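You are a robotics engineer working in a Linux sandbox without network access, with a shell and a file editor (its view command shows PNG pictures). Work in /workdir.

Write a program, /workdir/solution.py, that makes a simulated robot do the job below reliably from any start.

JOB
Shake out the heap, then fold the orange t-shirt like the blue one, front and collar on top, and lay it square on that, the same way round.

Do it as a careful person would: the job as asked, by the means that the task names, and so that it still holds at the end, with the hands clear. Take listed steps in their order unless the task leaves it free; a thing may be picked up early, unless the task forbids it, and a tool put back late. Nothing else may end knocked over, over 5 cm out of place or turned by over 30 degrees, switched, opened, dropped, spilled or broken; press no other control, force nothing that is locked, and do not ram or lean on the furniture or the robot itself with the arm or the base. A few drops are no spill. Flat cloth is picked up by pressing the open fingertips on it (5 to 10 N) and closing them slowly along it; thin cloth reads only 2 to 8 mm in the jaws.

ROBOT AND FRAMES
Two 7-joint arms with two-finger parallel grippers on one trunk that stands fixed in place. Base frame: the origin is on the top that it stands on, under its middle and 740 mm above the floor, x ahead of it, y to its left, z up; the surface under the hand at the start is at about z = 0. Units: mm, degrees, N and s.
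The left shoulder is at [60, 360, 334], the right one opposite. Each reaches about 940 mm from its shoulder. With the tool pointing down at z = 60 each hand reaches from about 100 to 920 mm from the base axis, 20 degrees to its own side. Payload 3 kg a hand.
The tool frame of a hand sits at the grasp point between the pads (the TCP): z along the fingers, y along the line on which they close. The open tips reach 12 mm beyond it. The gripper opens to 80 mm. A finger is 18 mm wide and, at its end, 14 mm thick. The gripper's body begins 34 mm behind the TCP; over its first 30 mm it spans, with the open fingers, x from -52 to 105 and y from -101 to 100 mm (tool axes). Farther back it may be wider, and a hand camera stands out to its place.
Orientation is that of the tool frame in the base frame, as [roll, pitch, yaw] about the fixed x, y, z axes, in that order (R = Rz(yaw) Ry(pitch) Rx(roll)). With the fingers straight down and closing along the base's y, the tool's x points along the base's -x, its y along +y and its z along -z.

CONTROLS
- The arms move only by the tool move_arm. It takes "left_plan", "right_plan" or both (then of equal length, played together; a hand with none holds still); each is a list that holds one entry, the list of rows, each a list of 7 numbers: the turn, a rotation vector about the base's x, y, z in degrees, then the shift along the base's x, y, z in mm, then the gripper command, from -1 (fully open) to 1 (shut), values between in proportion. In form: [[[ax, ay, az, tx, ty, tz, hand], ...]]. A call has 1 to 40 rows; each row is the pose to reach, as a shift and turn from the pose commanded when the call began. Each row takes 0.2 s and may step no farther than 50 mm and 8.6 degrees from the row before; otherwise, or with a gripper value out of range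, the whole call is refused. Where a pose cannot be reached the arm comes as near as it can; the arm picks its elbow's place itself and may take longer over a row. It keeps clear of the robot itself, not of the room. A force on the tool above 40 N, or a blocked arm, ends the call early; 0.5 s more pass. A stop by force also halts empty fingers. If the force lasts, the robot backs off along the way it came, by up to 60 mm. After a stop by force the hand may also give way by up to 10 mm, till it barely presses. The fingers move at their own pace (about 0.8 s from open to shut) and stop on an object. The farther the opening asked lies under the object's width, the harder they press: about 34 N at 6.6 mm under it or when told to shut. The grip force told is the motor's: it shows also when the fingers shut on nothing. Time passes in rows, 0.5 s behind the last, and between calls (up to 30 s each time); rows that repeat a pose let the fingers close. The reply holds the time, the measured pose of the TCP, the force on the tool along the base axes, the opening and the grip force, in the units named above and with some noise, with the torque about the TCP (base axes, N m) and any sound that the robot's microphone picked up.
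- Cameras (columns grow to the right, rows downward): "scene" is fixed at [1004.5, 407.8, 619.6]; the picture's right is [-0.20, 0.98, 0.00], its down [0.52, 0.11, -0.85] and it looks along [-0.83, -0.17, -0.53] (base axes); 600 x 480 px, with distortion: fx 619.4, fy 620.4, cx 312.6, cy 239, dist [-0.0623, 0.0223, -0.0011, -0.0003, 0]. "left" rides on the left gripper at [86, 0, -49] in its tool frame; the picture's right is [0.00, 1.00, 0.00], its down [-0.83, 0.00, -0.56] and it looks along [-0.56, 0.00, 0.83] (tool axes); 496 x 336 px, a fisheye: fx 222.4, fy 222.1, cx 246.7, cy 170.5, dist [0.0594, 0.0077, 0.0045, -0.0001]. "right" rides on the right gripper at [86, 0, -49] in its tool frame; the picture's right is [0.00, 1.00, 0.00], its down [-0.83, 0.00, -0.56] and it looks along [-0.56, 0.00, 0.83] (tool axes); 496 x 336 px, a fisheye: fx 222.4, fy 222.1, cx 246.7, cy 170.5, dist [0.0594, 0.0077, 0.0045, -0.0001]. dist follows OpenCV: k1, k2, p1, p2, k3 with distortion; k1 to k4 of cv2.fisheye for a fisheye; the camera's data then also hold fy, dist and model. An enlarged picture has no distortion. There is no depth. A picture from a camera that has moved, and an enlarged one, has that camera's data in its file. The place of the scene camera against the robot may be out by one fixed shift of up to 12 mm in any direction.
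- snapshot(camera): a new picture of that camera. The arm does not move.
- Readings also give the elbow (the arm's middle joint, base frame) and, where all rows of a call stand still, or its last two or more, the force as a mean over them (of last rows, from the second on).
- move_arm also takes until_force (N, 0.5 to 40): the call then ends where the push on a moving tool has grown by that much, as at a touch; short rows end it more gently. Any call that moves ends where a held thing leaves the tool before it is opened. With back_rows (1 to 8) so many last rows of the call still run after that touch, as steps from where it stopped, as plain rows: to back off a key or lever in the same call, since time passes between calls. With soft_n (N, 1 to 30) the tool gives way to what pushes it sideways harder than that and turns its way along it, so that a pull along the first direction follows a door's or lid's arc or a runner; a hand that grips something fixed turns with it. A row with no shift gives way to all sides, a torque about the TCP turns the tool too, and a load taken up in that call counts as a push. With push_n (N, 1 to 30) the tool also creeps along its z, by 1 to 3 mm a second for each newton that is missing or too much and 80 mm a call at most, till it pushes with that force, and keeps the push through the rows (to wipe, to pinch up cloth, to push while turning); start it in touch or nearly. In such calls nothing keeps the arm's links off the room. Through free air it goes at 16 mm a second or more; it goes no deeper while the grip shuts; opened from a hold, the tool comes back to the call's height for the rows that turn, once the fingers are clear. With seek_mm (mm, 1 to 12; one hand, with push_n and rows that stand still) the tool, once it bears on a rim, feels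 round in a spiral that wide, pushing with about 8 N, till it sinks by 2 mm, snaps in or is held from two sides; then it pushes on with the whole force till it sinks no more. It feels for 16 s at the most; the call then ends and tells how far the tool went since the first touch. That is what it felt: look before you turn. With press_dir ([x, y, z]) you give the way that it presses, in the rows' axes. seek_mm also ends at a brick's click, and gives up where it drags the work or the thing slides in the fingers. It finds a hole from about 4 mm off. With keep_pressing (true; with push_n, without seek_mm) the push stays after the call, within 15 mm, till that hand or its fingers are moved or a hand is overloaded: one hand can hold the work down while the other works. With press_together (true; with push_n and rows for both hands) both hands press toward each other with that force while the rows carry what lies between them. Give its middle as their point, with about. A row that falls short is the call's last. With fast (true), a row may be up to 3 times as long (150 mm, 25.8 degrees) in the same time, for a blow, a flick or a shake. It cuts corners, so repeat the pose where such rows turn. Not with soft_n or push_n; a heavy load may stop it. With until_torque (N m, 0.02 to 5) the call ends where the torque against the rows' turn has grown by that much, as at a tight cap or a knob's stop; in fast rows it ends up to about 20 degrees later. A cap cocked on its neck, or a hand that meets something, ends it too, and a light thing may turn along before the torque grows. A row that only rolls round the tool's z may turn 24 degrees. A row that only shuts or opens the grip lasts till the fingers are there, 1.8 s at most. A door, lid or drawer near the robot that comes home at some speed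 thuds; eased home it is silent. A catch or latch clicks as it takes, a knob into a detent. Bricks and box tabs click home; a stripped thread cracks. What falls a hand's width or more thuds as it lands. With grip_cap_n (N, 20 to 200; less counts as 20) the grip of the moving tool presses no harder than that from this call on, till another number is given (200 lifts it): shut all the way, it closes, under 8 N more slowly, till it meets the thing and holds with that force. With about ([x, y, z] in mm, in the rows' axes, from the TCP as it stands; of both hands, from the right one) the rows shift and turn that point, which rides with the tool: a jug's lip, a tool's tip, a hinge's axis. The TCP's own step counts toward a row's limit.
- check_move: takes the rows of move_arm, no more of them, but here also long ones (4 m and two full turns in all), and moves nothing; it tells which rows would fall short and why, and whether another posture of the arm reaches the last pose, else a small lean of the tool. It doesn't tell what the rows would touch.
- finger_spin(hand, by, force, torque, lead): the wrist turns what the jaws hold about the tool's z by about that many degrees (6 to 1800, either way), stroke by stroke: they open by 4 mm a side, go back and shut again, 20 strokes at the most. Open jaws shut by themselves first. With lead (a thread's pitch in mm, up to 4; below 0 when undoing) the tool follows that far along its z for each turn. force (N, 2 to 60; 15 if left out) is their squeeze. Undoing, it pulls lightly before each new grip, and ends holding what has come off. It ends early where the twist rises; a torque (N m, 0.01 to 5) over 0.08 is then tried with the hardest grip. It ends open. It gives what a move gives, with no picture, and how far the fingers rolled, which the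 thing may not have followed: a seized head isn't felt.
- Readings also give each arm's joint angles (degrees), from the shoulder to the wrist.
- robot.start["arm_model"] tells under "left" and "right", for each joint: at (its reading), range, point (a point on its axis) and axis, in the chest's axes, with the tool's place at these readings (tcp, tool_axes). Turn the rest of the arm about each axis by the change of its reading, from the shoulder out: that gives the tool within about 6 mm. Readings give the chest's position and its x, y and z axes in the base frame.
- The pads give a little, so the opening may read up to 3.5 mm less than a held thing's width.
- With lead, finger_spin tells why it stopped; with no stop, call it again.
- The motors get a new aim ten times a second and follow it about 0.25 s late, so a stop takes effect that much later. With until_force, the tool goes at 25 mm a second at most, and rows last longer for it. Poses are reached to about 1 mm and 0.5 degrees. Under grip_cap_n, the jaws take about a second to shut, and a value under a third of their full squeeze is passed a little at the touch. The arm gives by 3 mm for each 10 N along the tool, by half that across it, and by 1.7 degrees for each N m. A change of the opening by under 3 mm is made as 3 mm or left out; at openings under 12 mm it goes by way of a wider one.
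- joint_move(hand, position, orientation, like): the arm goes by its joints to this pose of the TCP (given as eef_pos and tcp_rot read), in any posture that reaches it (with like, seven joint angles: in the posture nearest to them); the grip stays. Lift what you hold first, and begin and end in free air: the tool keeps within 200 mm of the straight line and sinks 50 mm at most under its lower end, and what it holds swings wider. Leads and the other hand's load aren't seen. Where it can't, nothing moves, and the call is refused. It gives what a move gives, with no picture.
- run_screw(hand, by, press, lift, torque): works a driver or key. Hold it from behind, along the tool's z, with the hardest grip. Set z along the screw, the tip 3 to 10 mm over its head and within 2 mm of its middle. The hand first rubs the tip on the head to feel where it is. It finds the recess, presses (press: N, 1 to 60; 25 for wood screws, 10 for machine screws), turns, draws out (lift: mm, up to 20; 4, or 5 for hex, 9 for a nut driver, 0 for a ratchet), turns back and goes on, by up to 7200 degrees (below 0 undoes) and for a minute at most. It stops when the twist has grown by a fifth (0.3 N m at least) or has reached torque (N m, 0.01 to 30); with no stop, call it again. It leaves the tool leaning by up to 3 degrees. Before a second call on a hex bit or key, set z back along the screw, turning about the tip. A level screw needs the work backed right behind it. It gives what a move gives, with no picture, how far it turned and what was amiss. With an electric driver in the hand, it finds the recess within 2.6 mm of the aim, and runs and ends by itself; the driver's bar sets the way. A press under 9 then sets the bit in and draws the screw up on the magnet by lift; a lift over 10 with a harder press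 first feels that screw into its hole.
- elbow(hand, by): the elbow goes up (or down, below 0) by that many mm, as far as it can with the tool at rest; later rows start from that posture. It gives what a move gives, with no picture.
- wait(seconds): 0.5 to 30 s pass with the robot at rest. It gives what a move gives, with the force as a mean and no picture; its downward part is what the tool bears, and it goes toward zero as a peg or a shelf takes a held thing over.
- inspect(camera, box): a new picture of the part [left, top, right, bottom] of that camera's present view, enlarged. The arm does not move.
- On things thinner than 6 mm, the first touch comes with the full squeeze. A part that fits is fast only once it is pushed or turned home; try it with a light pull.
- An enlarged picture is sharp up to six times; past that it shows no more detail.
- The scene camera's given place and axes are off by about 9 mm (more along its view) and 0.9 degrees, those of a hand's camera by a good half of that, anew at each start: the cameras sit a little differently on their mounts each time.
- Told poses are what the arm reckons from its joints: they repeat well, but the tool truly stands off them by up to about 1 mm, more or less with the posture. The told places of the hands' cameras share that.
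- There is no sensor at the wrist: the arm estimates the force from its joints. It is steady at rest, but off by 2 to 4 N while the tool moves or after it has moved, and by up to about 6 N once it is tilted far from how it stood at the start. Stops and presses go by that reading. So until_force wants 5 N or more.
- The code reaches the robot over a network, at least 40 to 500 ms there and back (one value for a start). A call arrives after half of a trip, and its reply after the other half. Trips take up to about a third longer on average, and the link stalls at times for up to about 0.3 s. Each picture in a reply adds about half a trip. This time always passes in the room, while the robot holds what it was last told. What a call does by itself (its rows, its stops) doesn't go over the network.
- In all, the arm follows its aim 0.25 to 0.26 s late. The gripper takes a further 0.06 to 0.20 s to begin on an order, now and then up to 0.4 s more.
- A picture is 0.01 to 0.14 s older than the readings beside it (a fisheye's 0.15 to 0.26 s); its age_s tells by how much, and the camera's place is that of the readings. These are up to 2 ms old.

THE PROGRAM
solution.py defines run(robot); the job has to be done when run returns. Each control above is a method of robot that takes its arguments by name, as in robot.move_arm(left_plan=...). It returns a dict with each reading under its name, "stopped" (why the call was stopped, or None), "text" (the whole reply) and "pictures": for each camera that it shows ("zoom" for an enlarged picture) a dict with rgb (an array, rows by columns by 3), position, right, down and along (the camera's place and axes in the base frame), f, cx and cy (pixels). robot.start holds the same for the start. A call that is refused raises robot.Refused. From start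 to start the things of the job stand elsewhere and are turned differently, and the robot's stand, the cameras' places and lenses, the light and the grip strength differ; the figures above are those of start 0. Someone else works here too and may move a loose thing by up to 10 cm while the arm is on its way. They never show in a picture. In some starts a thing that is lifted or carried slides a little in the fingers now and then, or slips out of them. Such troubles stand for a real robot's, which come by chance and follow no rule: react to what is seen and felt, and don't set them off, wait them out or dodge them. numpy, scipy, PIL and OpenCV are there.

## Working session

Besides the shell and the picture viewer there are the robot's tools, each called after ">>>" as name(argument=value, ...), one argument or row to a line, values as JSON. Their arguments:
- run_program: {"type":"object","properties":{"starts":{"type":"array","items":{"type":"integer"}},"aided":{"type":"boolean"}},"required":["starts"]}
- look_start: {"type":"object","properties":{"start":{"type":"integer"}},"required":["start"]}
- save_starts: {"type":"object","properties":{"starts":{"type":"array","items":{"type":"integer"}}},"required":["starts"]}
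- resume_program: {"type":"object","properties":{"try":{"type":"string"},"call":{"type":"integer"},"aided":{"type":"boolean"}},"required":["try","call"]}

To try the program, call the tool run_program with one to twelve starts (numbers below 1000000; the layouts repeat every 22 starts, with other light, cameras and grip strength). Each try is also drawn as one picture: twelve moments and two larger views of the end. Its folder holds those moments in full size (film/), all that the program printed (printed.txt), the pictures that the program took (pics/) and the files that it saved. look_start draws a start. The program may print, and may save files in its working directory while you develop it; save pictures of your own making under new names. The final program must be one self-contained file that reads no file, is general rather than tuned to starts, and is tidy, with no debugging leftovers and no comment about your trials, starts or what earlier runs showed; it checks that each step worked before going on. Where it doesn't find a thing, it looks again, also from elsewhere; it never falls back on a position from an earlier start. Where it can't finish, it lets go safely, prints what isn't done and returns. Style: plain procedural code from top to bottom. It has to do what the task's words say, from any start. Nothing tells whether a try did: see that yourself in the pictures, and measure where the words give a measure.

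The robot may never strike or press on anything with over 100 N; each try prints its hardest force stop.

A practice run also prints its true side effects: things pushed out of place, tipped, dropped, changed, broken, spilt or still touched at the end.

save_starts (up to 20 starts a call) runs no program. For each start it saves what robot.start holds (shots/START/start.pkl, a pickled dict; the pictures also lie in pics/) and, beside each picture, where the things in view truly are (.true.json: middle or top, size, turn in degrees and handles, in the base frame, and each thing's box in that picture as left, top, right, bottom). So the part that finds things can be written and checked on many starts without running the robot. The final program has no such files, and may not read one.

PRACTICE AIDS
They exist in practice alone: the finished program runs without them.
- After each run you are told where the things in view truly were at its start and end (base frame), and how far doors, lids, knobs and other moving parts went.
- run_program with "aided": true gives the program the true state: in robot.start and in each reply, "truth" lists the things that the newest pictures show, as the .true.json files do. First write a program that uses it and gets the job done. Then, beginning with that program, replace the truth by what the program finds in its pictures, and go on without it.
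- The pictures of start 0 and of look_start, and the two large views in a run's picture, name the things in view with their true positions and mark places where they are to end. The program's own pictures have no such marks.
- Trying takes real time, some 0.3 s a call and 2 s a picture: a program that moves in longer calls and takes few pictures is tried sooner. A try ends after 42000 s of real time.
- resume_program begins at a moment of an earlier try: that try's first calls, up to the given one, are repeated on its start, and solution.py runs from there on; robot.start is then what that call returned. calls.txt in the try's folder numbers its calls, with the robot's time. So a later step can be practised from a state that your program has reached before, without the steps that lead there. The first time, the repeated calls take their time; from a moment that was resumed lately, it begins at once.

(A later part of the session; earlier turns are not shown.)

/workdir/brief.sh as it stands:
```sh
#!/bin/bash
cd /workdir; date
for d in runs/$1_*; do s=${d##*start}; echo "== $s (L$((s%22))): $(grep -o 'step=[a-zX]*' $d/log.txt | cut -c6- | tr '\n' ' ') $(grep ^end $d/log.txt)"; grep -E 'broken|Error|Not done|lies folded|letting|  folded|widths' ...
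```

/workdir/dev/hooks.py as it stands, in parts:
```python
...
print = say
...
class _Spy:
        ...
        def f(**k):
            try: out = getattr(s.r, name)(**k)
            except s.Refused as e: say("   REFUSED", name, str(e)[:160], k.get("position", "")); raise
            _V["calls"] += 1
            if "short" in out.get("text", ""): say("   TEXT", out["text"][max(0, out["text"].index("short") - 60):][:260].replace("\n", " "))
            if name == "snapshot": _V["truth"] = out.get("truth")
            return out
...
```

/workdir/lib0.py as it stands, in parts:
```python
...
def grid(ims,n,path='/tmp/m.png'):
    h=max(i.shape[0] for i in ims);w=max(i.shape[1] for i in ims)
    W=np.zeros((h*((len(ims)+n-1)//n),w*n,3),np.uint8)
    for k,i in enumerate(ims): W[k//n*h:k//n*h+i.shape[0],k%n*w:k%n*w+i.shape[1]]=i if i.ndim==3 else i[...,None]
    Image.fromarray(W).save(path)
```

>>> run_program(
  starts=[88,89,90,91,92,93,95,97,318,100,102,107],
  aided=true,
)

```text
start 88: the program ran to its end; ended at 229 s after 108 calls; force stops 0; side effects: none; picture: runs/034_start88/film.png
truly, at the start (base frame, mm): orange t-shirt middle [400.0, 246.0, 33.0], its own corners (two of the hem, then the upper outer ends) [[334.0, 166.0, 3.0], [413.0, 207.0, 1.0], [496.0, 218.0, 4.0], [322.0, 308.0, 1.0]], the middle of its top edge [459.0, 328.0, 11.0], 23% lying open; folded blue t-shirt middle [537.0, -4.0, 30.0], turned 136.0 degrees; folded yellow t-shirt middle [536.0, -12.0, 10.0], turned 133.0 degrees
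truly, at the end (base frame, mm): orange t-shirt middle [539.0, 2.0, 56.0], its own corners (two of the hem, then the upper outer ends) [[486.0, -69.0, 56.0], [479.0, -43.0, 50.0], [535.0, -8.0, 76.0], [541.0, -19.0, 60.0]], the middle of its top edge [465.0, -44.0, 68.0], 26% lying open; folded blue t-shirt middle [537.0, -4.0, 30.0], turned 136.0 degrees

start 89: the program ran to its end; ended at 344 s after 146 calls; force stops 0; side effects: none; picture: runs/034_start89/film.png
truly, at the start (base frame, mm): orange t-shirt middle [390.0, -398.0, 33.0], its own corners (two of the hem, then the upper outer ends) [[303.0, -340.0, 3.0], [352.0, -414.0, 1.0], [372.0, -496.0, 4.0], [444.0, -313.0, 1.0]], the middle of its top edge [478.0, -447.0, 11.0], 23% lying open; folded blue t-shirt middle [181.0, -566.0, 30.0], turned 58.0 degrees; folded yellow t-shirt middle [171.0, -570.0, 10.0], turned 56.0 degrees
truly, at the end (base frame, mm): orange t-shirt middle [383.0, -108.0, 14.0], its own corners (two of the hem, then the upper outer ends) [[276.0, -147.0, 2.0], [364.0, 11.0, 9.0], [371.0, -99.0, 5.0], [346.0, -94.0, 5.0]], the middle of its top edge [295.0, -45.0, 7.0], 35% lying open

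start 90: the program ran to its end; ended at 247 s after 111 calls; force stops 0; side effects: none; picture: runs/034_start90/film.png
truly, at the start (base frame, mm): orange t-shirt middle [556.0, -365.0, 33.0], its own corners (two of the hem, then the upper outer ends) [[458.0, -330.0, 3.0], [523.0, -391.0, 1.0], [562.0, -465.0, 4.0], [587.0, -270.0, 1.0]], the middle of its top edge [653.0, -393.0, 11.0], 23% lying open; folded blue t-shirt middle [311.0, -499.0, 30.0], turned 44.0 degrees; folded yellow t-shirt middle [303.0, -498.0, 10.0], turned 41.0 degrees
truly, at the end (base frame, mm): orange t-shirt middle [475.0, -31.0, 16.0], its own corners (two of the hem, then the upper outer ends) [[375.0, -84.0, 13.0], [407.0, 86.0, 13.0], [498.0, -21.0, 5.0], [486.0, -81.0, 19.0]], the middle of its top edge [378.0, -39.0, 6.0], 29% lying open

start 91: the program ran to its end; ended at 292 s after 124 calls; force stops 0; side effects: toddler tee is still touched; picture: runs/034_start91/film.png
truly, at the start (base frame, mm): orange t-shirt middle [188.0, 156.0, 33.0], its own corners (two of the hem, then the upper outer ends) [[152.0, 58.0, 3.0], [213.0, 123.0, 1.0], [288.0, 161.0, 4.0], [93.0, 189.0, 1.0]], the middle of its top edge [216.0, 253.0, 11.0], 23% lying open; folded blue t-shirt middle [394.0, 11.0, 30.0], turned 151.0 degrees; folded yellow t-shirt middle [398.0, 2.0, 10.0], turned 148.0 degrees
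truly, at the end (base frame, mm): orange t-shirt middle [117.0, 9.0, 34.0], its own corners (two of the hem, then the upper outer ends) [[173.0, 29.0, 2.0], [101.0, 154.0, 139.0], [160.0, 166.0, 1.0], [119.0, -158.0, 42.0]], the middle of its top edge [148.0, -65.0, 2.0], 29% lying open; folded blue t-shirt middle [394.0, 11.0, 30.0], turned 151.0 degrees; folded yellow t-shirt middle [398.0, 2.0, 10.0], turned 148.0 degrees

start 92: the program ran to its end; ended at 364 s after 175 calls; force stops 0; side effects: toddler pile was pushed out of place; picture: runs/034_start92/film.png
truly, at the start (base frame, mm): orange t-shirt middle [446.0, 289.0, 33.0], its own corners (two of the hem, then the upper outer ends) [[402.0, 195.0, 3.0], [469.0, 254.0, 1.0], [546.0, 286.0, 4.0], [354.0, 329.0, 1.0]], the middle of its top edge [483.0, 383.0, 11.0], 23% lying open; folded blue t-shirt middle [629.0, 104.0, 30.0], turned 130.0 degrees; folded yellow t-shirt middle [628.0, 97.0, 10.0], turned 128.0 degrees
truly, at the end (base frame, mm): orange t-shirt middle [317.0, -22.0, 12.0], its own corners (two of the hem, then the upper outer ends) [[430.0, -139.0, 2.0], [424.0, 133.0, 5.0], [262.0, 151.0, 4.0], [243.0, -154.0, 1.0]], the middle of its top edge [317.0, -57.0, 16.0], 54% lying open; folded blue t-shirt middle [587.0, 68.0, 30.0], turned 142.0 degrees; folded yellow t-shirt middle [581.0, 39.0, 10.0], turned 135.0 degrees

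start 93: the program ran to its end; ended at 244 s after 105 calls; force stops 0; side effects: none; picture: runs/034_start93/film.png
truly, at the start (base frame, mm): orange t-shirt middle [339.0, 199.0, 33.0], its own corners (two of the hem, then the upper outer ends) [[306.0, 100.0, 3.0], [365.0, 167.0, 1.0], [438.0, 208.0, 4.0], [243.0, 228.0, 1.0]], the middle of its top edge [363.0, 297.0, 11.0], 23% lying open; folded blue t-shirt middle [514.0, -12.0, 30.0], turned 128.0 degrees; folded yellow t-shirt middle [514.0, -18.0, 10.0], turned 126.0 degrees
truly, at the end (base frame, mm): orange t-shirt middle [516.0, -3.0, 55.0], its own corners (two of the hem, then the upper outer ends) [[464.0, -39.0, 53.0], [417.0, -13.0, 46.0], [500.0, -20.0, 51.0], [497.0, -51.0, 56.0]], the middle of its top edge [434.0, -69.0, 51.0], 29% lying open; folded blue t-shirt middle [514.0, -12.0, 30.0], turned 128.0 degrees

start 95: the program ran to its end; ended at 226 s after 105 calls; force stops 0; side effects: none; picture: runs/034_start95/film.png
truly, at the start (base frame, mm): orange t-shirt middle [332.0, 256.0, 33.0], its own corners (two of the hem, then the upper outer ends) [[314.0, 154.0, 3.0], [362.0, 228.0, 1.0], [429.0, 280.0, 4.0], [232.0, 271.0, 1.0]], the middle of its top edge [341.0, 357.0, 11.0], 23% lying open; folded blue t-shirt middle [431.0, -2.0, 30.0], turned 134.0 degrees; folded yellow t-shirt middle [431.0, -10.0, 10.0], turned 131.0 degrees
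truly, at the end (base frame, mm): orange t-shirt middle [432.0, 8.0, 52.0], its own corners (two of the hem, then the upper outer ends) [[430.0, -102.0, 45.0], [310.0, 19.0, 12.0], [416.0, -8.0, 51.0], [452.0, -30.0, 59.0]], the middle of its top edge [346.0, -53.0, 49.0], 34% lying open; folded blue t-shirt middle [431.0, -2.0, 30.0], turned 134.0 degrees

start 97: the program ran to its end; ended at 291 s after 126 calls; force stops 0; side effects: none; picture: runs/034_start97/film.png
truly, at the start (base frame, mm): orange t-shirt middle [316.0, 286.0, 33.0], its own corners (two of the hem, then the upper outer ends) [[266.0, 194.0, 3.0], [336.0, 249.0, 1.0], [415.0, 276.0, 4.0], [227.0, 332.0, 1.0]], the middle of its top edge [358.0, 378.0, 11.0], 23% lying open; folded blue t-shirt middle [419.0, 40.0, 30.0], turned 118.0 degrees; folded yellow t-shirt middle [419.0, 36.0, 10.0], turned 115.0 degrees
truly, at the end (base frame, mm): orange t-shirt middle [142.0, -3.0, 22.0], its own corners (two of the hem, then the upper outer ends) [[131.0, 151.0, 16.0], [215.0, 99.0, 12.0], [141.0, -53.0, 1.0], [169.0, 37.0, 11.0]], the middle of its top edge [193.0, -103.0, 23.0], 32% lying open; folded blue t-shirt middle [419.0, 40.0, 30.0], turned 118.0 degrees; folded yellow t-shirt middle [419.0, 36.0, 10.0], turned 115.0 degrees

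start 318: the program ran to its end; ended at 344 s after 160 calls; force stops 0; side effects: none; picture: runs/034_start318/film.png
truly, at the start (base frame, mm): orange t-shirt middle [363.0, 434.0, 33.0], its own corners (two of the hem, then the upper outer ends) [[416.0, 344.0, 3.0], [404.0, 433.0, 1.0], [422.0, 515.0, 4.0], [277.0, 381.0, 1.0]], the middle of its top edge [305.0, 517.0, 11.0], 23% lying open; folded blue t-shirt middle [584.0, 299.0, 30.0], turned 175.0 degrees; folded yellow t-shirt middle [589.0, 294.0, 10.0], turned 172.0 degrees
truly, at the end (base frame, mm): orange t-shirt middle [417.0, 72.0, 17.0], its own corners (two of the hem, then the upper outer ends) [[322.0, -28.0, 4.0], [330.0, 120.0, 4.0], [401.0, 53.0, 26.0], [466.0, -22.0, 18.0]], the middle of its top edge [324.0, 86.0, 9.0], 30% lying open

start 100: the program ran to its end; ended at 388 s after 154 calls; force stops 0; side effects: pressed on wall marriage with the arm or base; picture: runs/034_start100/film.png
truly, at the start (base frame, mm): orange t-shirt middle [284.0, 293.0, 33.0], its own corners (two of the hem, then the upper outer ends) [[216.0, 214.0, 3.0], [296.0, 253.0, 1.0], [380.0, 263.0, 4.0], [207.0, 356.0, 1.0]], the middle of its top edge [345.0, 374.0, 11.0], 23% lying open; folded blue t-shirt middle [415.0, 55.0, 30.0], turned 143.0 degrees; folded yellow t-shirt middle [418.0, 45.0, 10.0], turned 140.0 degrees
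truly, at the end (base frame, mm): orange t-shirt middle [417.0, 63.0, 58.0], its own corners (two of the hem, then the upper outer ends) [[375.0, -13.0, 75.0], [322.0, 10.0, 71.0], [434.0, 83.0, 46.0], [459.0, -1.0, 63.0]], the middle of its top edge [377.0, 32.0, 70.0], 26% lying open; folded blue t-shirt middle [415.0, 55.0, 30.0], turned 143.0 degrees; folded yellow t-shirt middle [418.0, 45.0, 10.0], turned 140.0 degrees

start 102: the program ran to its end; ended at 231 s after 112 calls; force stops 0; side effects: none; picture: runs/034_start102/film.png
truly, at the start (base frame, mm): orange t-shirt middle [321.0, 176.0, 33.0], its own corners (two of the hem, then the upper outer ends) [[246.0, 104.0, 3.0], [329.0, 135.0, 1.0], [413.0, 136.0, 4.0], [250.0, 247.0, 1.0]], the middle of its top edge [389.0, 250.0, 11.0], 23% lying open; folded blue t-shirt middle [488.0, -26.0, 30.0], turned 135.0 degrees; folded yellow t-shirt middle [488.0, -34.0, 10.0], turned 133.0 degrees
truly, at the end (base frame, mm): orange t-shirt middle [513.0, -10.0, 56.0], its own corners (two of the hem, then the upper outer ends) [[475.0, -69.0, 46.0], [390.0, -23.0, 45.0], [517.0, 41.0, 51.0], [505.0, -51.0, 55.0]], the middle of its top edge [425.0, -77.0, 43.0], 31% lying open; folded blue t-shirt middle [494.0, -24.0, 30.0], turned 136.0 degrees

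start 107: the program ran to its end; ended at 228 s after 108 calls; force stops 0; side effects: none; picture: runs/034_start107/film.png
truly, at the start (base frame, mm): orange t-shirt middle [345.0, 123.0, 33.0], its own corners (two of the hem, then the upper outer ends) [[270.0, 50.0, 3.0], [353.0, 82.0, 1.0], [437.0, 84.0, 4.0], [273.0, 193.0, 1.0]], the middle of its top edge [412.0, 198.0, 11.0], 23% lying open; folded blue t-shirt middle [527.0, -8.0, 30.0], turned 139.0 degrees; folded yellow t-shirt middle [527.0, -16.0, 10.0], turned 136.0 degrees
truly, at the end (base frame, mm): orange t-shirt middle [536.0, 7.0, 60.0], its own corners (two of the hem, then the upper outer ends) [[473.0, -89.0, 46.0], [457.0, -16.0, 52.0], [532.0, 47.0, 71.0], [531.0, 0.0, 71.0]], the middle of its top edge [468.0, -56.0, 74.0], 28% lying open; folded blue t-shirt middle [527.0, -8.0, 30.0], turned 139.0 degrees
```

```bash
cd /workdir && ./brief.sh 034 12 | cut -c1-200; grep -E 'hang|true' runs/034_*/log.txt | cut -c15-150 | sed 's/log.txt: *//'
```

```text
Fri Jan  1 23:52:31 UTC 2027
== 100 (L12): start line line line lineX line tips tips hem sleeve foldedX  end t=388 c=154 real=2747
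step broken off: stopped in row 4 (right hand): the arm was blocked (forearm on something outside); the commanded pose is now the measured one
step broken off: stopped in row 3 (right hand): the arm was blocked (forearm on something outside); the commanded pose is now the measured one
   widths [[161, 182, 155], [169, 161, 154]] [[[-190, -143, 8], [-196, 136, 17], [-63, 153, 20], [-54, -122, 17], [-3, 12, 4], [-151, 2, 9]]]
   widths [[98, 93, 91], [73, 76, 78]] [[[-190, -5, 44], [-175, 103, 19], [-70, 7, 17], [-59, 25, 26], [-2, 15, 5], [-148, 12, 14]]]
step broken off: the right hand holds no cloth
   widths [[98, 96, 96], [76, 76, 83]] [[[-191, -9, 45], [-178, 107, 17], [-77, 4, 15], [-65, 23, 25], [-10, 17, 5], [-151, 12, 13]]]
step broken off: a hand fell short
while letting go: a hand fell short
== 102 (L14): start line tips tips hem sleeve folded  end t=229 c=112 real=1736
   widths [[159, 224, 209], [148, 159, 166]] [[[-277, -153, 10], [-286, 137, 9], [-75, 214, 7], [-46, -127, 3], [-8, 20, 28], [-165, 5, 7]]]
   widths [[96, 98, 96], [71, 76, 76]] [[[-245, -131, 6], [-275, 119, 27], [-110, 44, 28], [-57, -10, 29], [-8, 18, 21], [-165, 5, 11]]]
   folded None size 220 218
== 107 (L19): start line tips tips hem sleeve folded  end t=226 c=108 real=1774
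   widths [[170, 168, 156], [166, 168, 165]] [[[-302, -144, 11], [-293, 141, 8], [-47, 130, 34], [-75, -134, 37], [-5, 2, 4], [-166, -2, 8]]]
   widths [[90, 93, 91], [84, 86, 85]] [[[-277, -124, 12], [-262, 122, 11], [-55, 22, 28], [-84, 16, 19], [0, 2, 7], [-165, 2, 9]]]
   folded None size 227 227
== 318 (L10): start line tips tips hem sleeveX sleeveX sleeveX sleeveX line tips tips hem sleeve folded  end t=342 c=160 real=2351
   widths [[169, 196, 198], [162, 218, 200]] [[[-306, -145, 14], [-314, 136, 7], [-76, 194, 17], [-77, -200, 6], [-6, 7, 2], [-181, 2, 5]]]
step broken off: a sleeve is out of reach
   widths [[166, 193, 198], [160, 218, 200]] [[[-306, -145, 14], [-314, 136, 7], [-76, 194, 17], [-77, -200, 6], [-6, 7, 2], [-181, 2, 5]]]
step broken off: a sleeve is out of reach
   widths [[166, 193, 198], [162, 218, 200]] [[[-306, -145, 14], [-314, 136, 7], [-76, 194, 17], [-77, -200, 6], [-6, 7, 2], [-181, 2, 5]]]
step broken off: a sleeve is out of reach
   widths [[166, 193, 198], [160, 218, 200]] [[[-306, -145, 14], [-314, 136, 7], [-76, 194, 17], [-77, -200, 6], [-6, 7, 2], [-181, 2, 5]]]
step broken off: a sleeve is out of reach
   widths [[166, 193, 198], [160, 218, 200]] [[[-306, -145, 14], [-314, 136, 7], [-76, 194, 17], [-77, -200, 6], [-6, 7, 2], [-181, 2, 5]]]
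   widths [[159, 212, 199], [148, 200, 190]] [[[-292, -143, 10], [-313, 128, 16], [-83, 207, 9], [-65, -192, 6], [1, 7, 2], [-176, 0, 5]]]
   widths [[86, 89, 89], [95, 95, 92]] [[[-286, -53, 23], [-303, 104, 34], [-78, 25, 16], [-70, -10, 23], [0, 7, 2], [-176, 1, 9]]]
   folded None size 227 204
== 88 (L0): start line tips tips hem sleeve folded  end t=227 c=108 real=1624
   widths [[161, 180, 169], [167, 209, 212]] [[[-316, -156, 8], [-309, 128, 15], [-64, 138, 22], [-91, -210, 1], [-3, 8, 6], [-179, -2, 5]]]
   widths [[89, 90, 94], [85, 91, 90]] [[[-315, -100, 52], [-287, 122, 18], [-68, 5, 14], [-99, -15, 18], [-3, 9, 5], [-178, -1, 9]]]
   folded ('(-5,-4)@-2', 8) size 190 185
The orange t-shirt lies folded on the blue one.
== 89 (L1): start line tips tips tipsX line tips tips hem sleeve folded  end t=342 c=145 real=2401
step broken off: a hand fell short
step broken off: no room for the move
   widths [[161, 215, 204], [164, 216, 206]] [[[-322, -149, 12], [-310, 129, 8], [-82, 209, 18], [-82, -210, 10], [-5, 2, 2], [-178, -2, 5]]]
   widths [[88, 91, 90], [78, 87, 89]] [[[-303, -137, 25], [-299, 114, 18], [-84, 43, 17], [-82, -17, 28], [-4, 4, 2], [-179, 1, 9]]]
   folded None size 216 248
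== 90 (L2): start line tips tips hem sleeve folded  end t=245 c=111 real=1698
   widths [[161, 216, 213], [147, 210, 198]] [[[-321, -147, 4], [-328, 147, 10], [-88, 212, 1], [-81, -197, 8], [-6, 3, 2], [-182, 0, 5]]]
   widths [[81, 83, 85], [90, 90, 93]] [[[-305, -140, 8], [-304, 131, 18], [-101, 22, 19], [-92, -26, 14], [-6, 3, 2], [-183, -3, 9]]]
   folded None size 247 240
== 91 (L3): start line tips tips tips hem sleeve line line line tips  end t=292 c=124 real=2262
   widths [[170, 212, 213], [174, 166, 160]] [[[-157, -130, 11], [-217, 144, 10], [-92, 209, 13], [-42, -166, 6], [-45, 35, 5], [-150, 14, 8]]]
   widths [[98, 104, 100], [87, 81, 78]] [[[-181, -15, 31], [-189, 121, 9], [-90, 33, 20], [-104, -24, 26], [-30, 34, 2], [-147, 12, 14]]]
step broken off: the shirt is out of reach
== 92 (L4): start line tips tips hem sleeveX sleeveX sleeveX sleeveX line line line tips  end t=364 c=175 real=2360
   widths [[165, 196, 189], [164, 223, 209]] [[[-353, -140, 16], [-295, 133, 12], [-81, 199, 14], [-79, -215, 6], [-1, -3, 6], [-178, -1, 5]]]
step broken off: the right hand holds no cloth
   widths [[161, 181, 185], [164, 225, 209]] [[[-353, -140, 16], [-295, 133, 12], [-80, 185, 12], [-79, -215, 6], [-1, -3, 6], [-178, -1, 5]]]
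step broken off: the right hand holds no cloth
   widths [[161, 182, 185], [164, 225, 209]] [[[-353, -140, 16], [-295, 133, 12], [-82, 185, 13], [-79, -215, 6], [-1, -3, 6], [-178, -1, 5]]]
step broken off: the right hand holds no cloth
   widths [[150, 159, 162], [164, 225, 209]] [[[-353, -140, 16], [-295, 133, 12], [-70, 158, 15], [-79, -215, 6], [-1, -3, 6], [-178, -3, 5]]]
step broken off: the right hand holds no cloth
   widths [[123, 131, 133], [164, 223, 209]] [[[-353, -140, 16], [-295, 133, 12], [-69, 129, 14], [-79, -215, 6], [-1, -4, 4], [-178, -6, 6]]]
== 93 (L5): start line tips tips hem sleeve folded  end t=241 c=105 real=1626
   widths [[185, 184, 166], [176, 217, 188]] [[[-288, -148, 16], [-295, 135, 7], [-59, 159, 17], [-79, -206, 13], [-7, 9, 2], [-175, -1, 7]]]
   widths [[92, 94, 93], [86, 87, 88]] [[[-269, -131, 23], [-274, 122, 17], [-77, -10, 14], [-82, -20, 20], [-5, 7, 2], [-174, 0, 10]]]
   folded None size 212 211
== 95 (L7): start line tips tips hem sleeve folded  end t=224 c=105 real=1636
   widths [[184, 188, 166], [162, 168, 165]] [[[-208, -151, 8], [-205, 129, 15], [-53, 170, 10], [-52, -141, 13], [-2, 14, 4], [-147, 4, 10]]]
   widths [[96, 96, 96], [80, 75, 73]] [[[-167, -130, 6], [-183, 104, 20], [-59, 10, 26], [-58, -10, 17], [-1, 15, 8], [-143, 5, 13]]]
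   folded None size 221 237
== 97 (L9): start line tips tips hem sleeve line tips tips  end t=291 c=125 real=2193
   widths [[180, 191, 174], [199, 205, 194]] [[[-212, -129, 7], [-227, 149, 4], [-60, 162, 19], [-66, -203, 7], [-32, 15, 7], [-158, 1, 7]]]
   widths [[100, 101, 99], [79, 88, 89]] [[[-215, -54, 35], [-191, 115, 11], [-76, -6, 9], [-69, 5, 41], [-31, 14, 3], [-155, 7, 12]]]
step broken off: the shirt is out of reach
step broken off: no room for the move
100/hang [[[19, -6, 102], [45, -9, 87], [-22, 6, 324], [27, 87, 337], [-26, -20, 423], [-1, 0, 282]]]
102/hang [[[-20, 7, 99], [23, -51, 64], [21, -10, 290], [33, 2, 351], [-27, -8, 443], [-4, 1, 275]]]
102/true [[[45, 20, 46], [72, -73, 45], [-63, -27, 51], [11, 29, 55], [86, -10, 43], [-23, 6, 56]]] [([494.0, -24.0, 30.0], 1
107/hang [[[45, -25, 98], [4, -29, 66], [52, -26, 278], [-16, 2, 344], [-31, -13, 418], [5, -3, 267]]]
107/true [[[98, 16, 46], [54, -44, 52], [-43, -30, 71], [-7, 1, 71], [76, -10, 74], [-16, 0, 60]]] [([527.0, -8.0, 30.0], 139
318/hang [[[38, 66, 27], [64, -49, 52], [-11, 5, 305], [62, 83, 264], [-37, -21, 379], [5, -10, 231]]]
318/true [[[345, -229, 4], [197, -235, 4], [257, -158, 26], [326, -86, 18], [232, -237, 9], [237, -144, 17]]] [] (582,294)@-9
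88/hang [[[32, -1, 98], [6, -20, 90], [-22, 1, 362], [-7, 9, 361], [-30, -29, 421], [7, -2, 284]]]
88/true [[[82, 11, 56], [69, -12, 50], [4, 4, 76], [8, 16, 60], [79, -21, 68], [-6, 0, 56]]] [([537.0, -4.0, 30.0], 136.0)] (
89/hang [[[56, 96, 65], [28, -42, 51], [64, 3, 307], [30, 6, 308], [-37, -19, 368], [7, 9, 247]]]
89/true [[[141, -393, 2], [152, -574, 9], [87, -485, 5], [111, -476, 5], [180, -489, 7], [72, -484, 14]]] [] (181,-554)@147
90/hang [[[50, 20, 44], [59, -69, 41], [-7, -6, 291], [29, 28, 281], [-22, -2, 398], [3, -9, 233]]]
90/true [[[255, -325, 13], [357, -465, 13], [217, -458, 5], [181, -408, 19], [286, -358, 6], [225, -434, 16]]] [] (313,-493)@
93/hang [[[-2, -9, 104], [22, -44, 91], [-23, 17, 348], [10, 3, 367], [-30, -8, 430], [2, -6, 283]]]
93/true [[[56, -10, 53], [77, -59, 46], [16, -2, 51], [38, 20, 56], [98, -5, 51], [-7, -6, 55]]] [([514.0, -12.0, 30.0], 128.
95/hang [[[72, 42, 111], [22, -36, 93], [-8, 6, 337], [2, 15, 342], [-27, -13, 433], [1, -5, 287]]]
95/true [[[69, 73, 45], [74, -98, 12], [15, -5, 51], [4, 35, 59], [97, -20, 49], [-8, -6, 52]]] [([431.0, -2.0, 30.0], 134.0)
```

```bash
cd /workdir
python3 fold.py 034 88,93,95,102,107,89,90,318 250
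```

```text
(no output)
```

View /tmp/m.png

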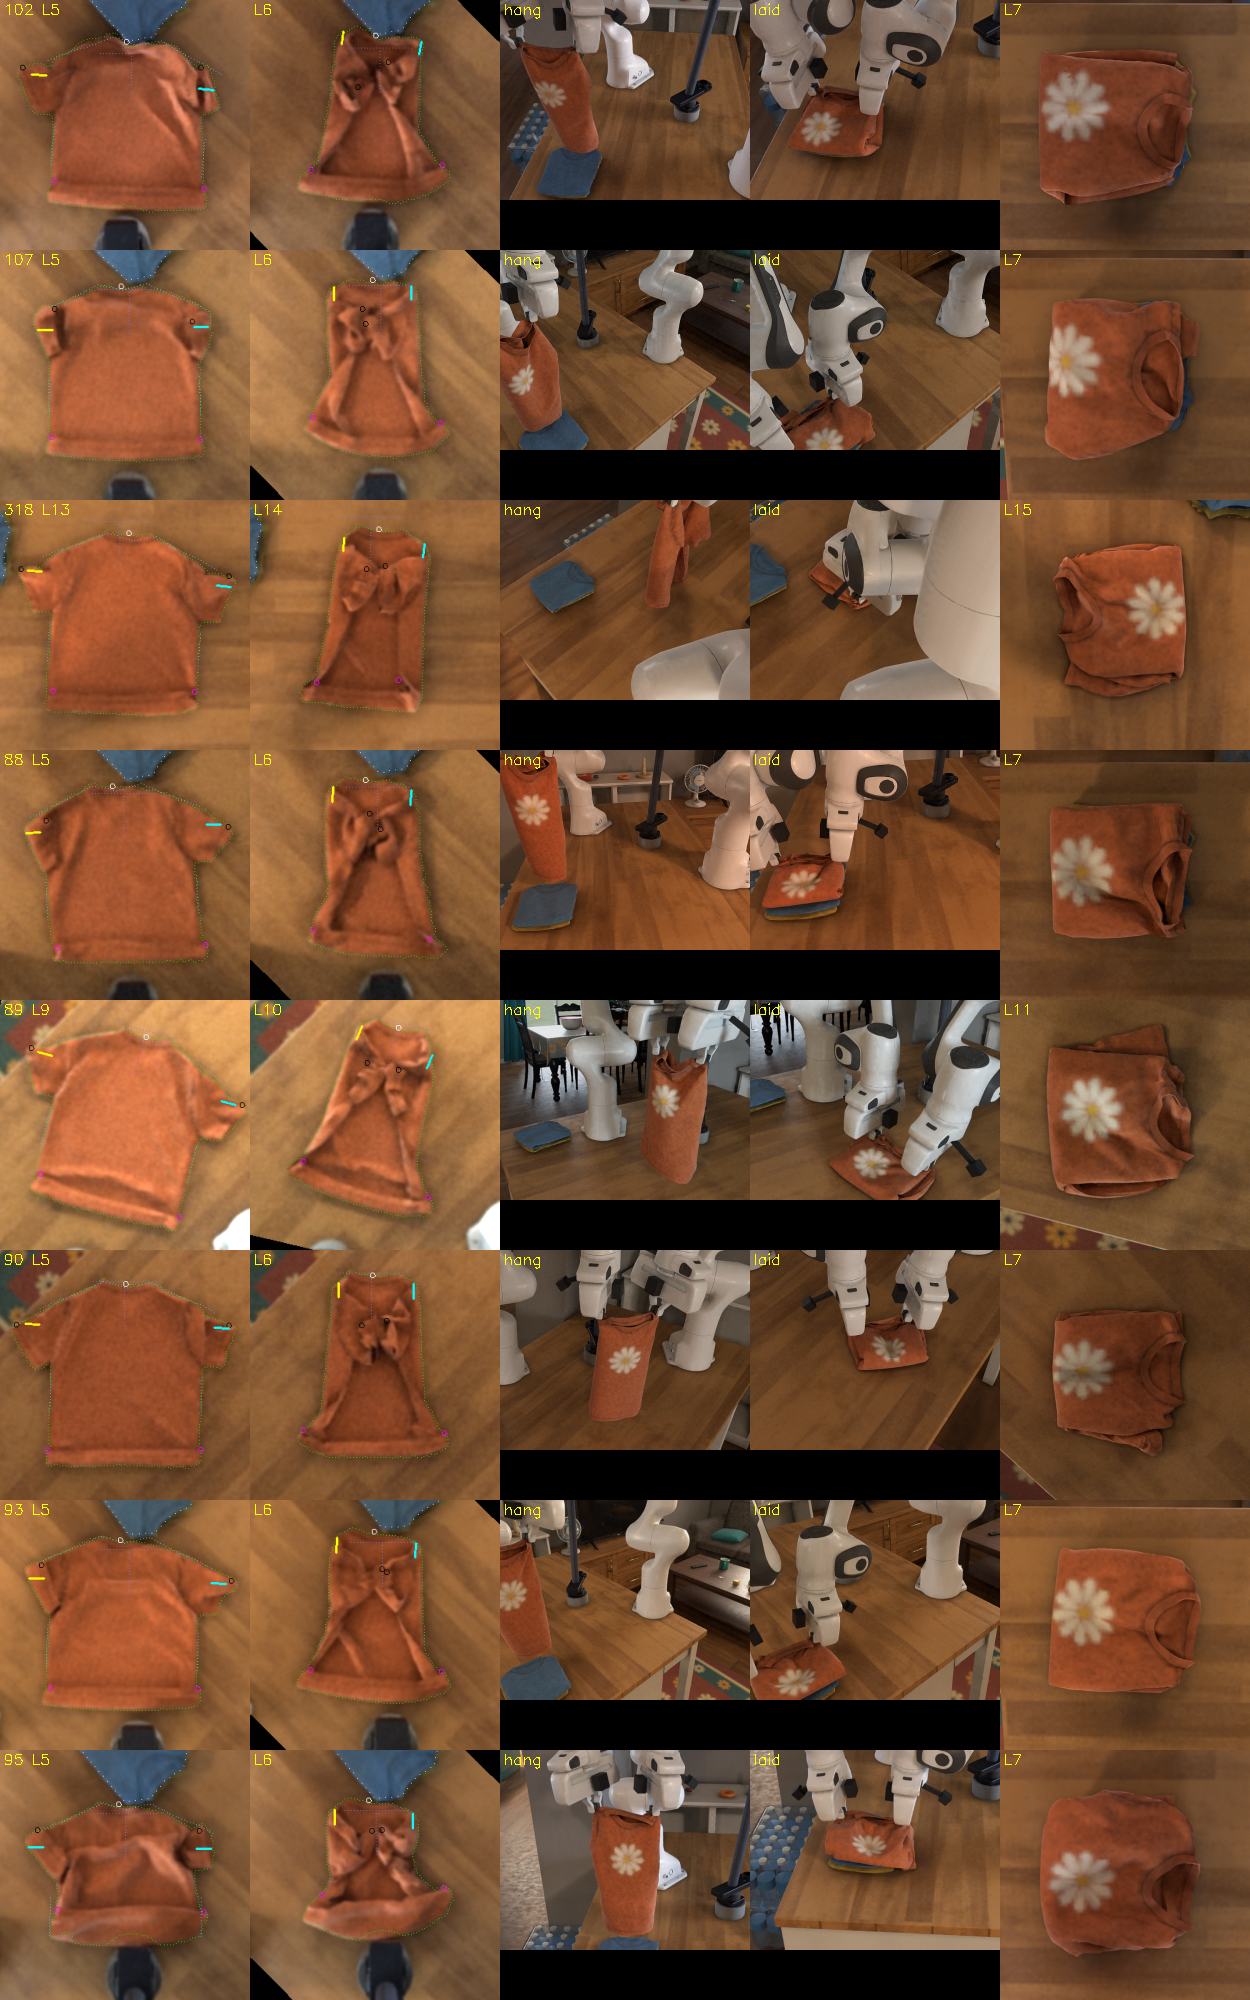

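```bash
cd /workdir && grep -B3 -A3 -E 'broken' runs/034_start100/log.txt | cut -c1-260 | grep -v widths | head -40; echo; grep -A7 -m1 'widths' runs/034_start92/log.txt | cut -c1-250; echo; grep -B3 -A2 -E 'broken' runs/034_start89/log.txt | cut -c1-260 | head -16; grep -m1 survey runs/034_start100/log.txt | cut -c1-150
```

```text
   laid line (197,29)@112 t=96 c=40 r[300, -220, 150, 112, 10, 2] op 4.9
L4 t=101 c=43 real=587 step=line mid (217,-79) area 33 print 0 whole False held ['right']
   pinch t=114 c=47 l[159, 68, 15, -105, 0, 0] op 4.9 [z16.5 F4 4.9]
step broken off: stopped in row 4 (right hand): the arm was blocked (forearm on something outside); the commanded pose is now the measured one
   recover t=116 c=48 l[167, 76, 181, -100, 2, 0] op 4.9 r[283, -229, 257, 109, 8, 2] op 4.9 ['[z16.5 F4', '4.9]']
step broken off: stopped in row 3 (right hand): the arm was blocked (forearm on something outside); the commanded pose is now the measured one
   recover t=121 c=51 l[168, 76, 229, -98, 2, 0] op 4.7 r[285, -229, 254, 109, 7, 2] op 33.8 ['[z16.5 F4', '4.9]']
L5 t=132 c=57 real=887 step=lineX mid (170,17) area 38 print 0 whole True held []
   pinch t=155 c=62 r[257, -116, 14, 120, 0, 0] op 4.7 [z15.7 F1 4.7]
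--
   release t=288 c=112 r[218, 11, 30, 5, 0, 0] op 3.4
L10 t=299 c=117 real=2334 step=sleeve mid (169,31) area 45 print 100 whole True held []
step broken off: the right hand holds no cloth
   recover t=336 c=131 l[262, 104, 16, -87, 0, 0] op 3.1 r[270, -45, 18, 93, 0, 0] op 24.7 ['[z16.7 F5', '3.1]', '[z17.0 F4', '0.7]', '[z16.4 F3', '1.3]', '[z16.4 F3', '0.7]']
L11 t=349 c=138 real=2554 step=foldedX mid (166,30) area 44 print 0 whole True held []
--
   hang [[[19, -6, 102], [45, -9, 87], [-22, 6, 324], [27, 87, 337], [-26, -20, 423], [-1, 0, 282]]]
   pile (414,55)@-127 [([415.0, 55.0, 30.0], 143.0), ([418.0, 45.0, 10.0], 140.0)]
   TEXT  arm can: row 17 (row 17: the arm would meet the other arm; short by 5.0 mm and 0.0 degrees) right_eef_pos: [459.1, -19.2, 114.9] right_tcp_rot: [179.6, 9.9, -37.5] right_wrist_force: [0.2, 2.5, -0.5] right_torque: [-0.23, 0.12, -0.04] right_opening: 1
step broken off: a hand fell short
   recover t=381 c=151 l[332, 80, 120, -37, 0, 0] op 3.2 r[459, -19, 115, 143, 8, -6] op 1.6 ['[z16.7 F5', '3.4]', '[z16.6 F6', '1.6]']
   TEXT he arm can: row 5 (row 5: the arm would meet the other arm; short by 12.0 mm and 0.0 degrees) right_eef_pos: [459.1, -19.1, 114.7] right_tcp_rot: [179.8, 10.1, -37.2] right_wrist_force: [0.6, 0.8, -1.1] right_torque: [-0.02, 0.08, -0.07] right_opening:
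while letting go: a hand fell short

   widths [[165, 196, 189], [164, 223, 209]] [[[-353, -140, 16], [-295, 133, 12], [-81, 199, 14], [-79, -215, 6], [-1, -3, 6], [-178, -1, 5]]]
step broken off: the right hand holds no cloth
   recover t=170 c=78 l[380, 640, 340, -50, 0, 0] op 33.9 r[553, -30, 34, 139, 0, 0] op 27.9 ['[z32.1 F2 STOP', '0.0]', '[z32.4 F4 STOP', '0.0]', '[z32.3 F3 STOP', '0.0]']
   pile (610,101)@-134 []
L6 t=176 c=83 real=1138 step=sleeveX mid (371,-98) area 108 print 0 whole True held []
   widths [[161, 181, 185], [164, 225, 209]] [[[-353, -140, 16], [-295, 133, 12], [-80, 185, 12], [-79, -215, 6], [-1, -3, 6], [-178, -1, 5]]]
step broken off: the right hand holds no cloth
   recover t=197 c=94 l[380, 640, 340, -50, 0, 0] op 33.9 r[543, -41, 30, 139, 0, 0] op 27.9 ['[z31.1 F2 STOP', '0.0]', '[z30.3 F3 STOP', '0.0]', '[z28.0 F1 STOP', '0.0]']

   REFUSED joint_move it found no way there; nothing moved [379.8721098804345, -8.309163355682376, 148.4]
   pinch t=133 c=56 r[380, -8, 15, 30, 0, 0] op 3.7 [z16.1 F0 3.7]
   TEXT he arm can: row 3 (row 3: the arm would meet the other arm; short by 23.0 mm and 0.0 degrees) right_eef_pos: [369.4, -52.8, 209.5] right_tcp_rot: [-179.9, 0.3, -123.2] right_wrist_force: [-0.9, 0.1, -1.4] right_torque: [0.06, -0.14, -0.07] right_openin
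step broken off: a hand fell short
   recover t=135 c=57 l[203, 39, 229, -60, 0, 0] op 4.4 r[369, -53, 210, 57, 0, 0] op 3.7 ['[z16.1 F0', '3.7]']
step broken off: no room for the move
   recover t=138 c=59 l[203, 39, 229, -60, 0, 0] op 4.4 r[370, -52, 210, 57, 0, 0] op 33.9 ['[z16.1 F0', '3.7]']
L5 t=149 c=65 real=1177 step=tipsX mid (247,-12) area 28 print 462 whole True held []
survey t=22 c=15 (277.831415420023+290.4021864211737j) ('(415,57)@-128', 41, [550.0, 257.0, 257.0, 426.0], [[1.2, 1.0, 4.7, 0.3, 0.3, -0.2], [1.4, -1.
```

```bash
cd /workdir && python3 - <<'E'
from lib0 import *
import glob
fs=sorted(glob.glob('runs/034_start100/film/*')); print([f.split('/')[-1] for f in fs])
ims=[np.array(Image.open(f).convert('RGB')) for f in (fs[-1],fs[-2],'runs/034_start100/pics/000_scene.png')]
ims=[cv2.resize(i,(520,400)) for i in ims]
grid(ims,3)
E
```

```text
['00_0s.png', '01_16s.png', '02_48s.png', '03_68s.png', '04_92s.png', '05_114s.png', '06_146s.png', '07_175s.png', '08_222s.png', '09_266s.png', '10_336s.png', '11_388s.png']
```

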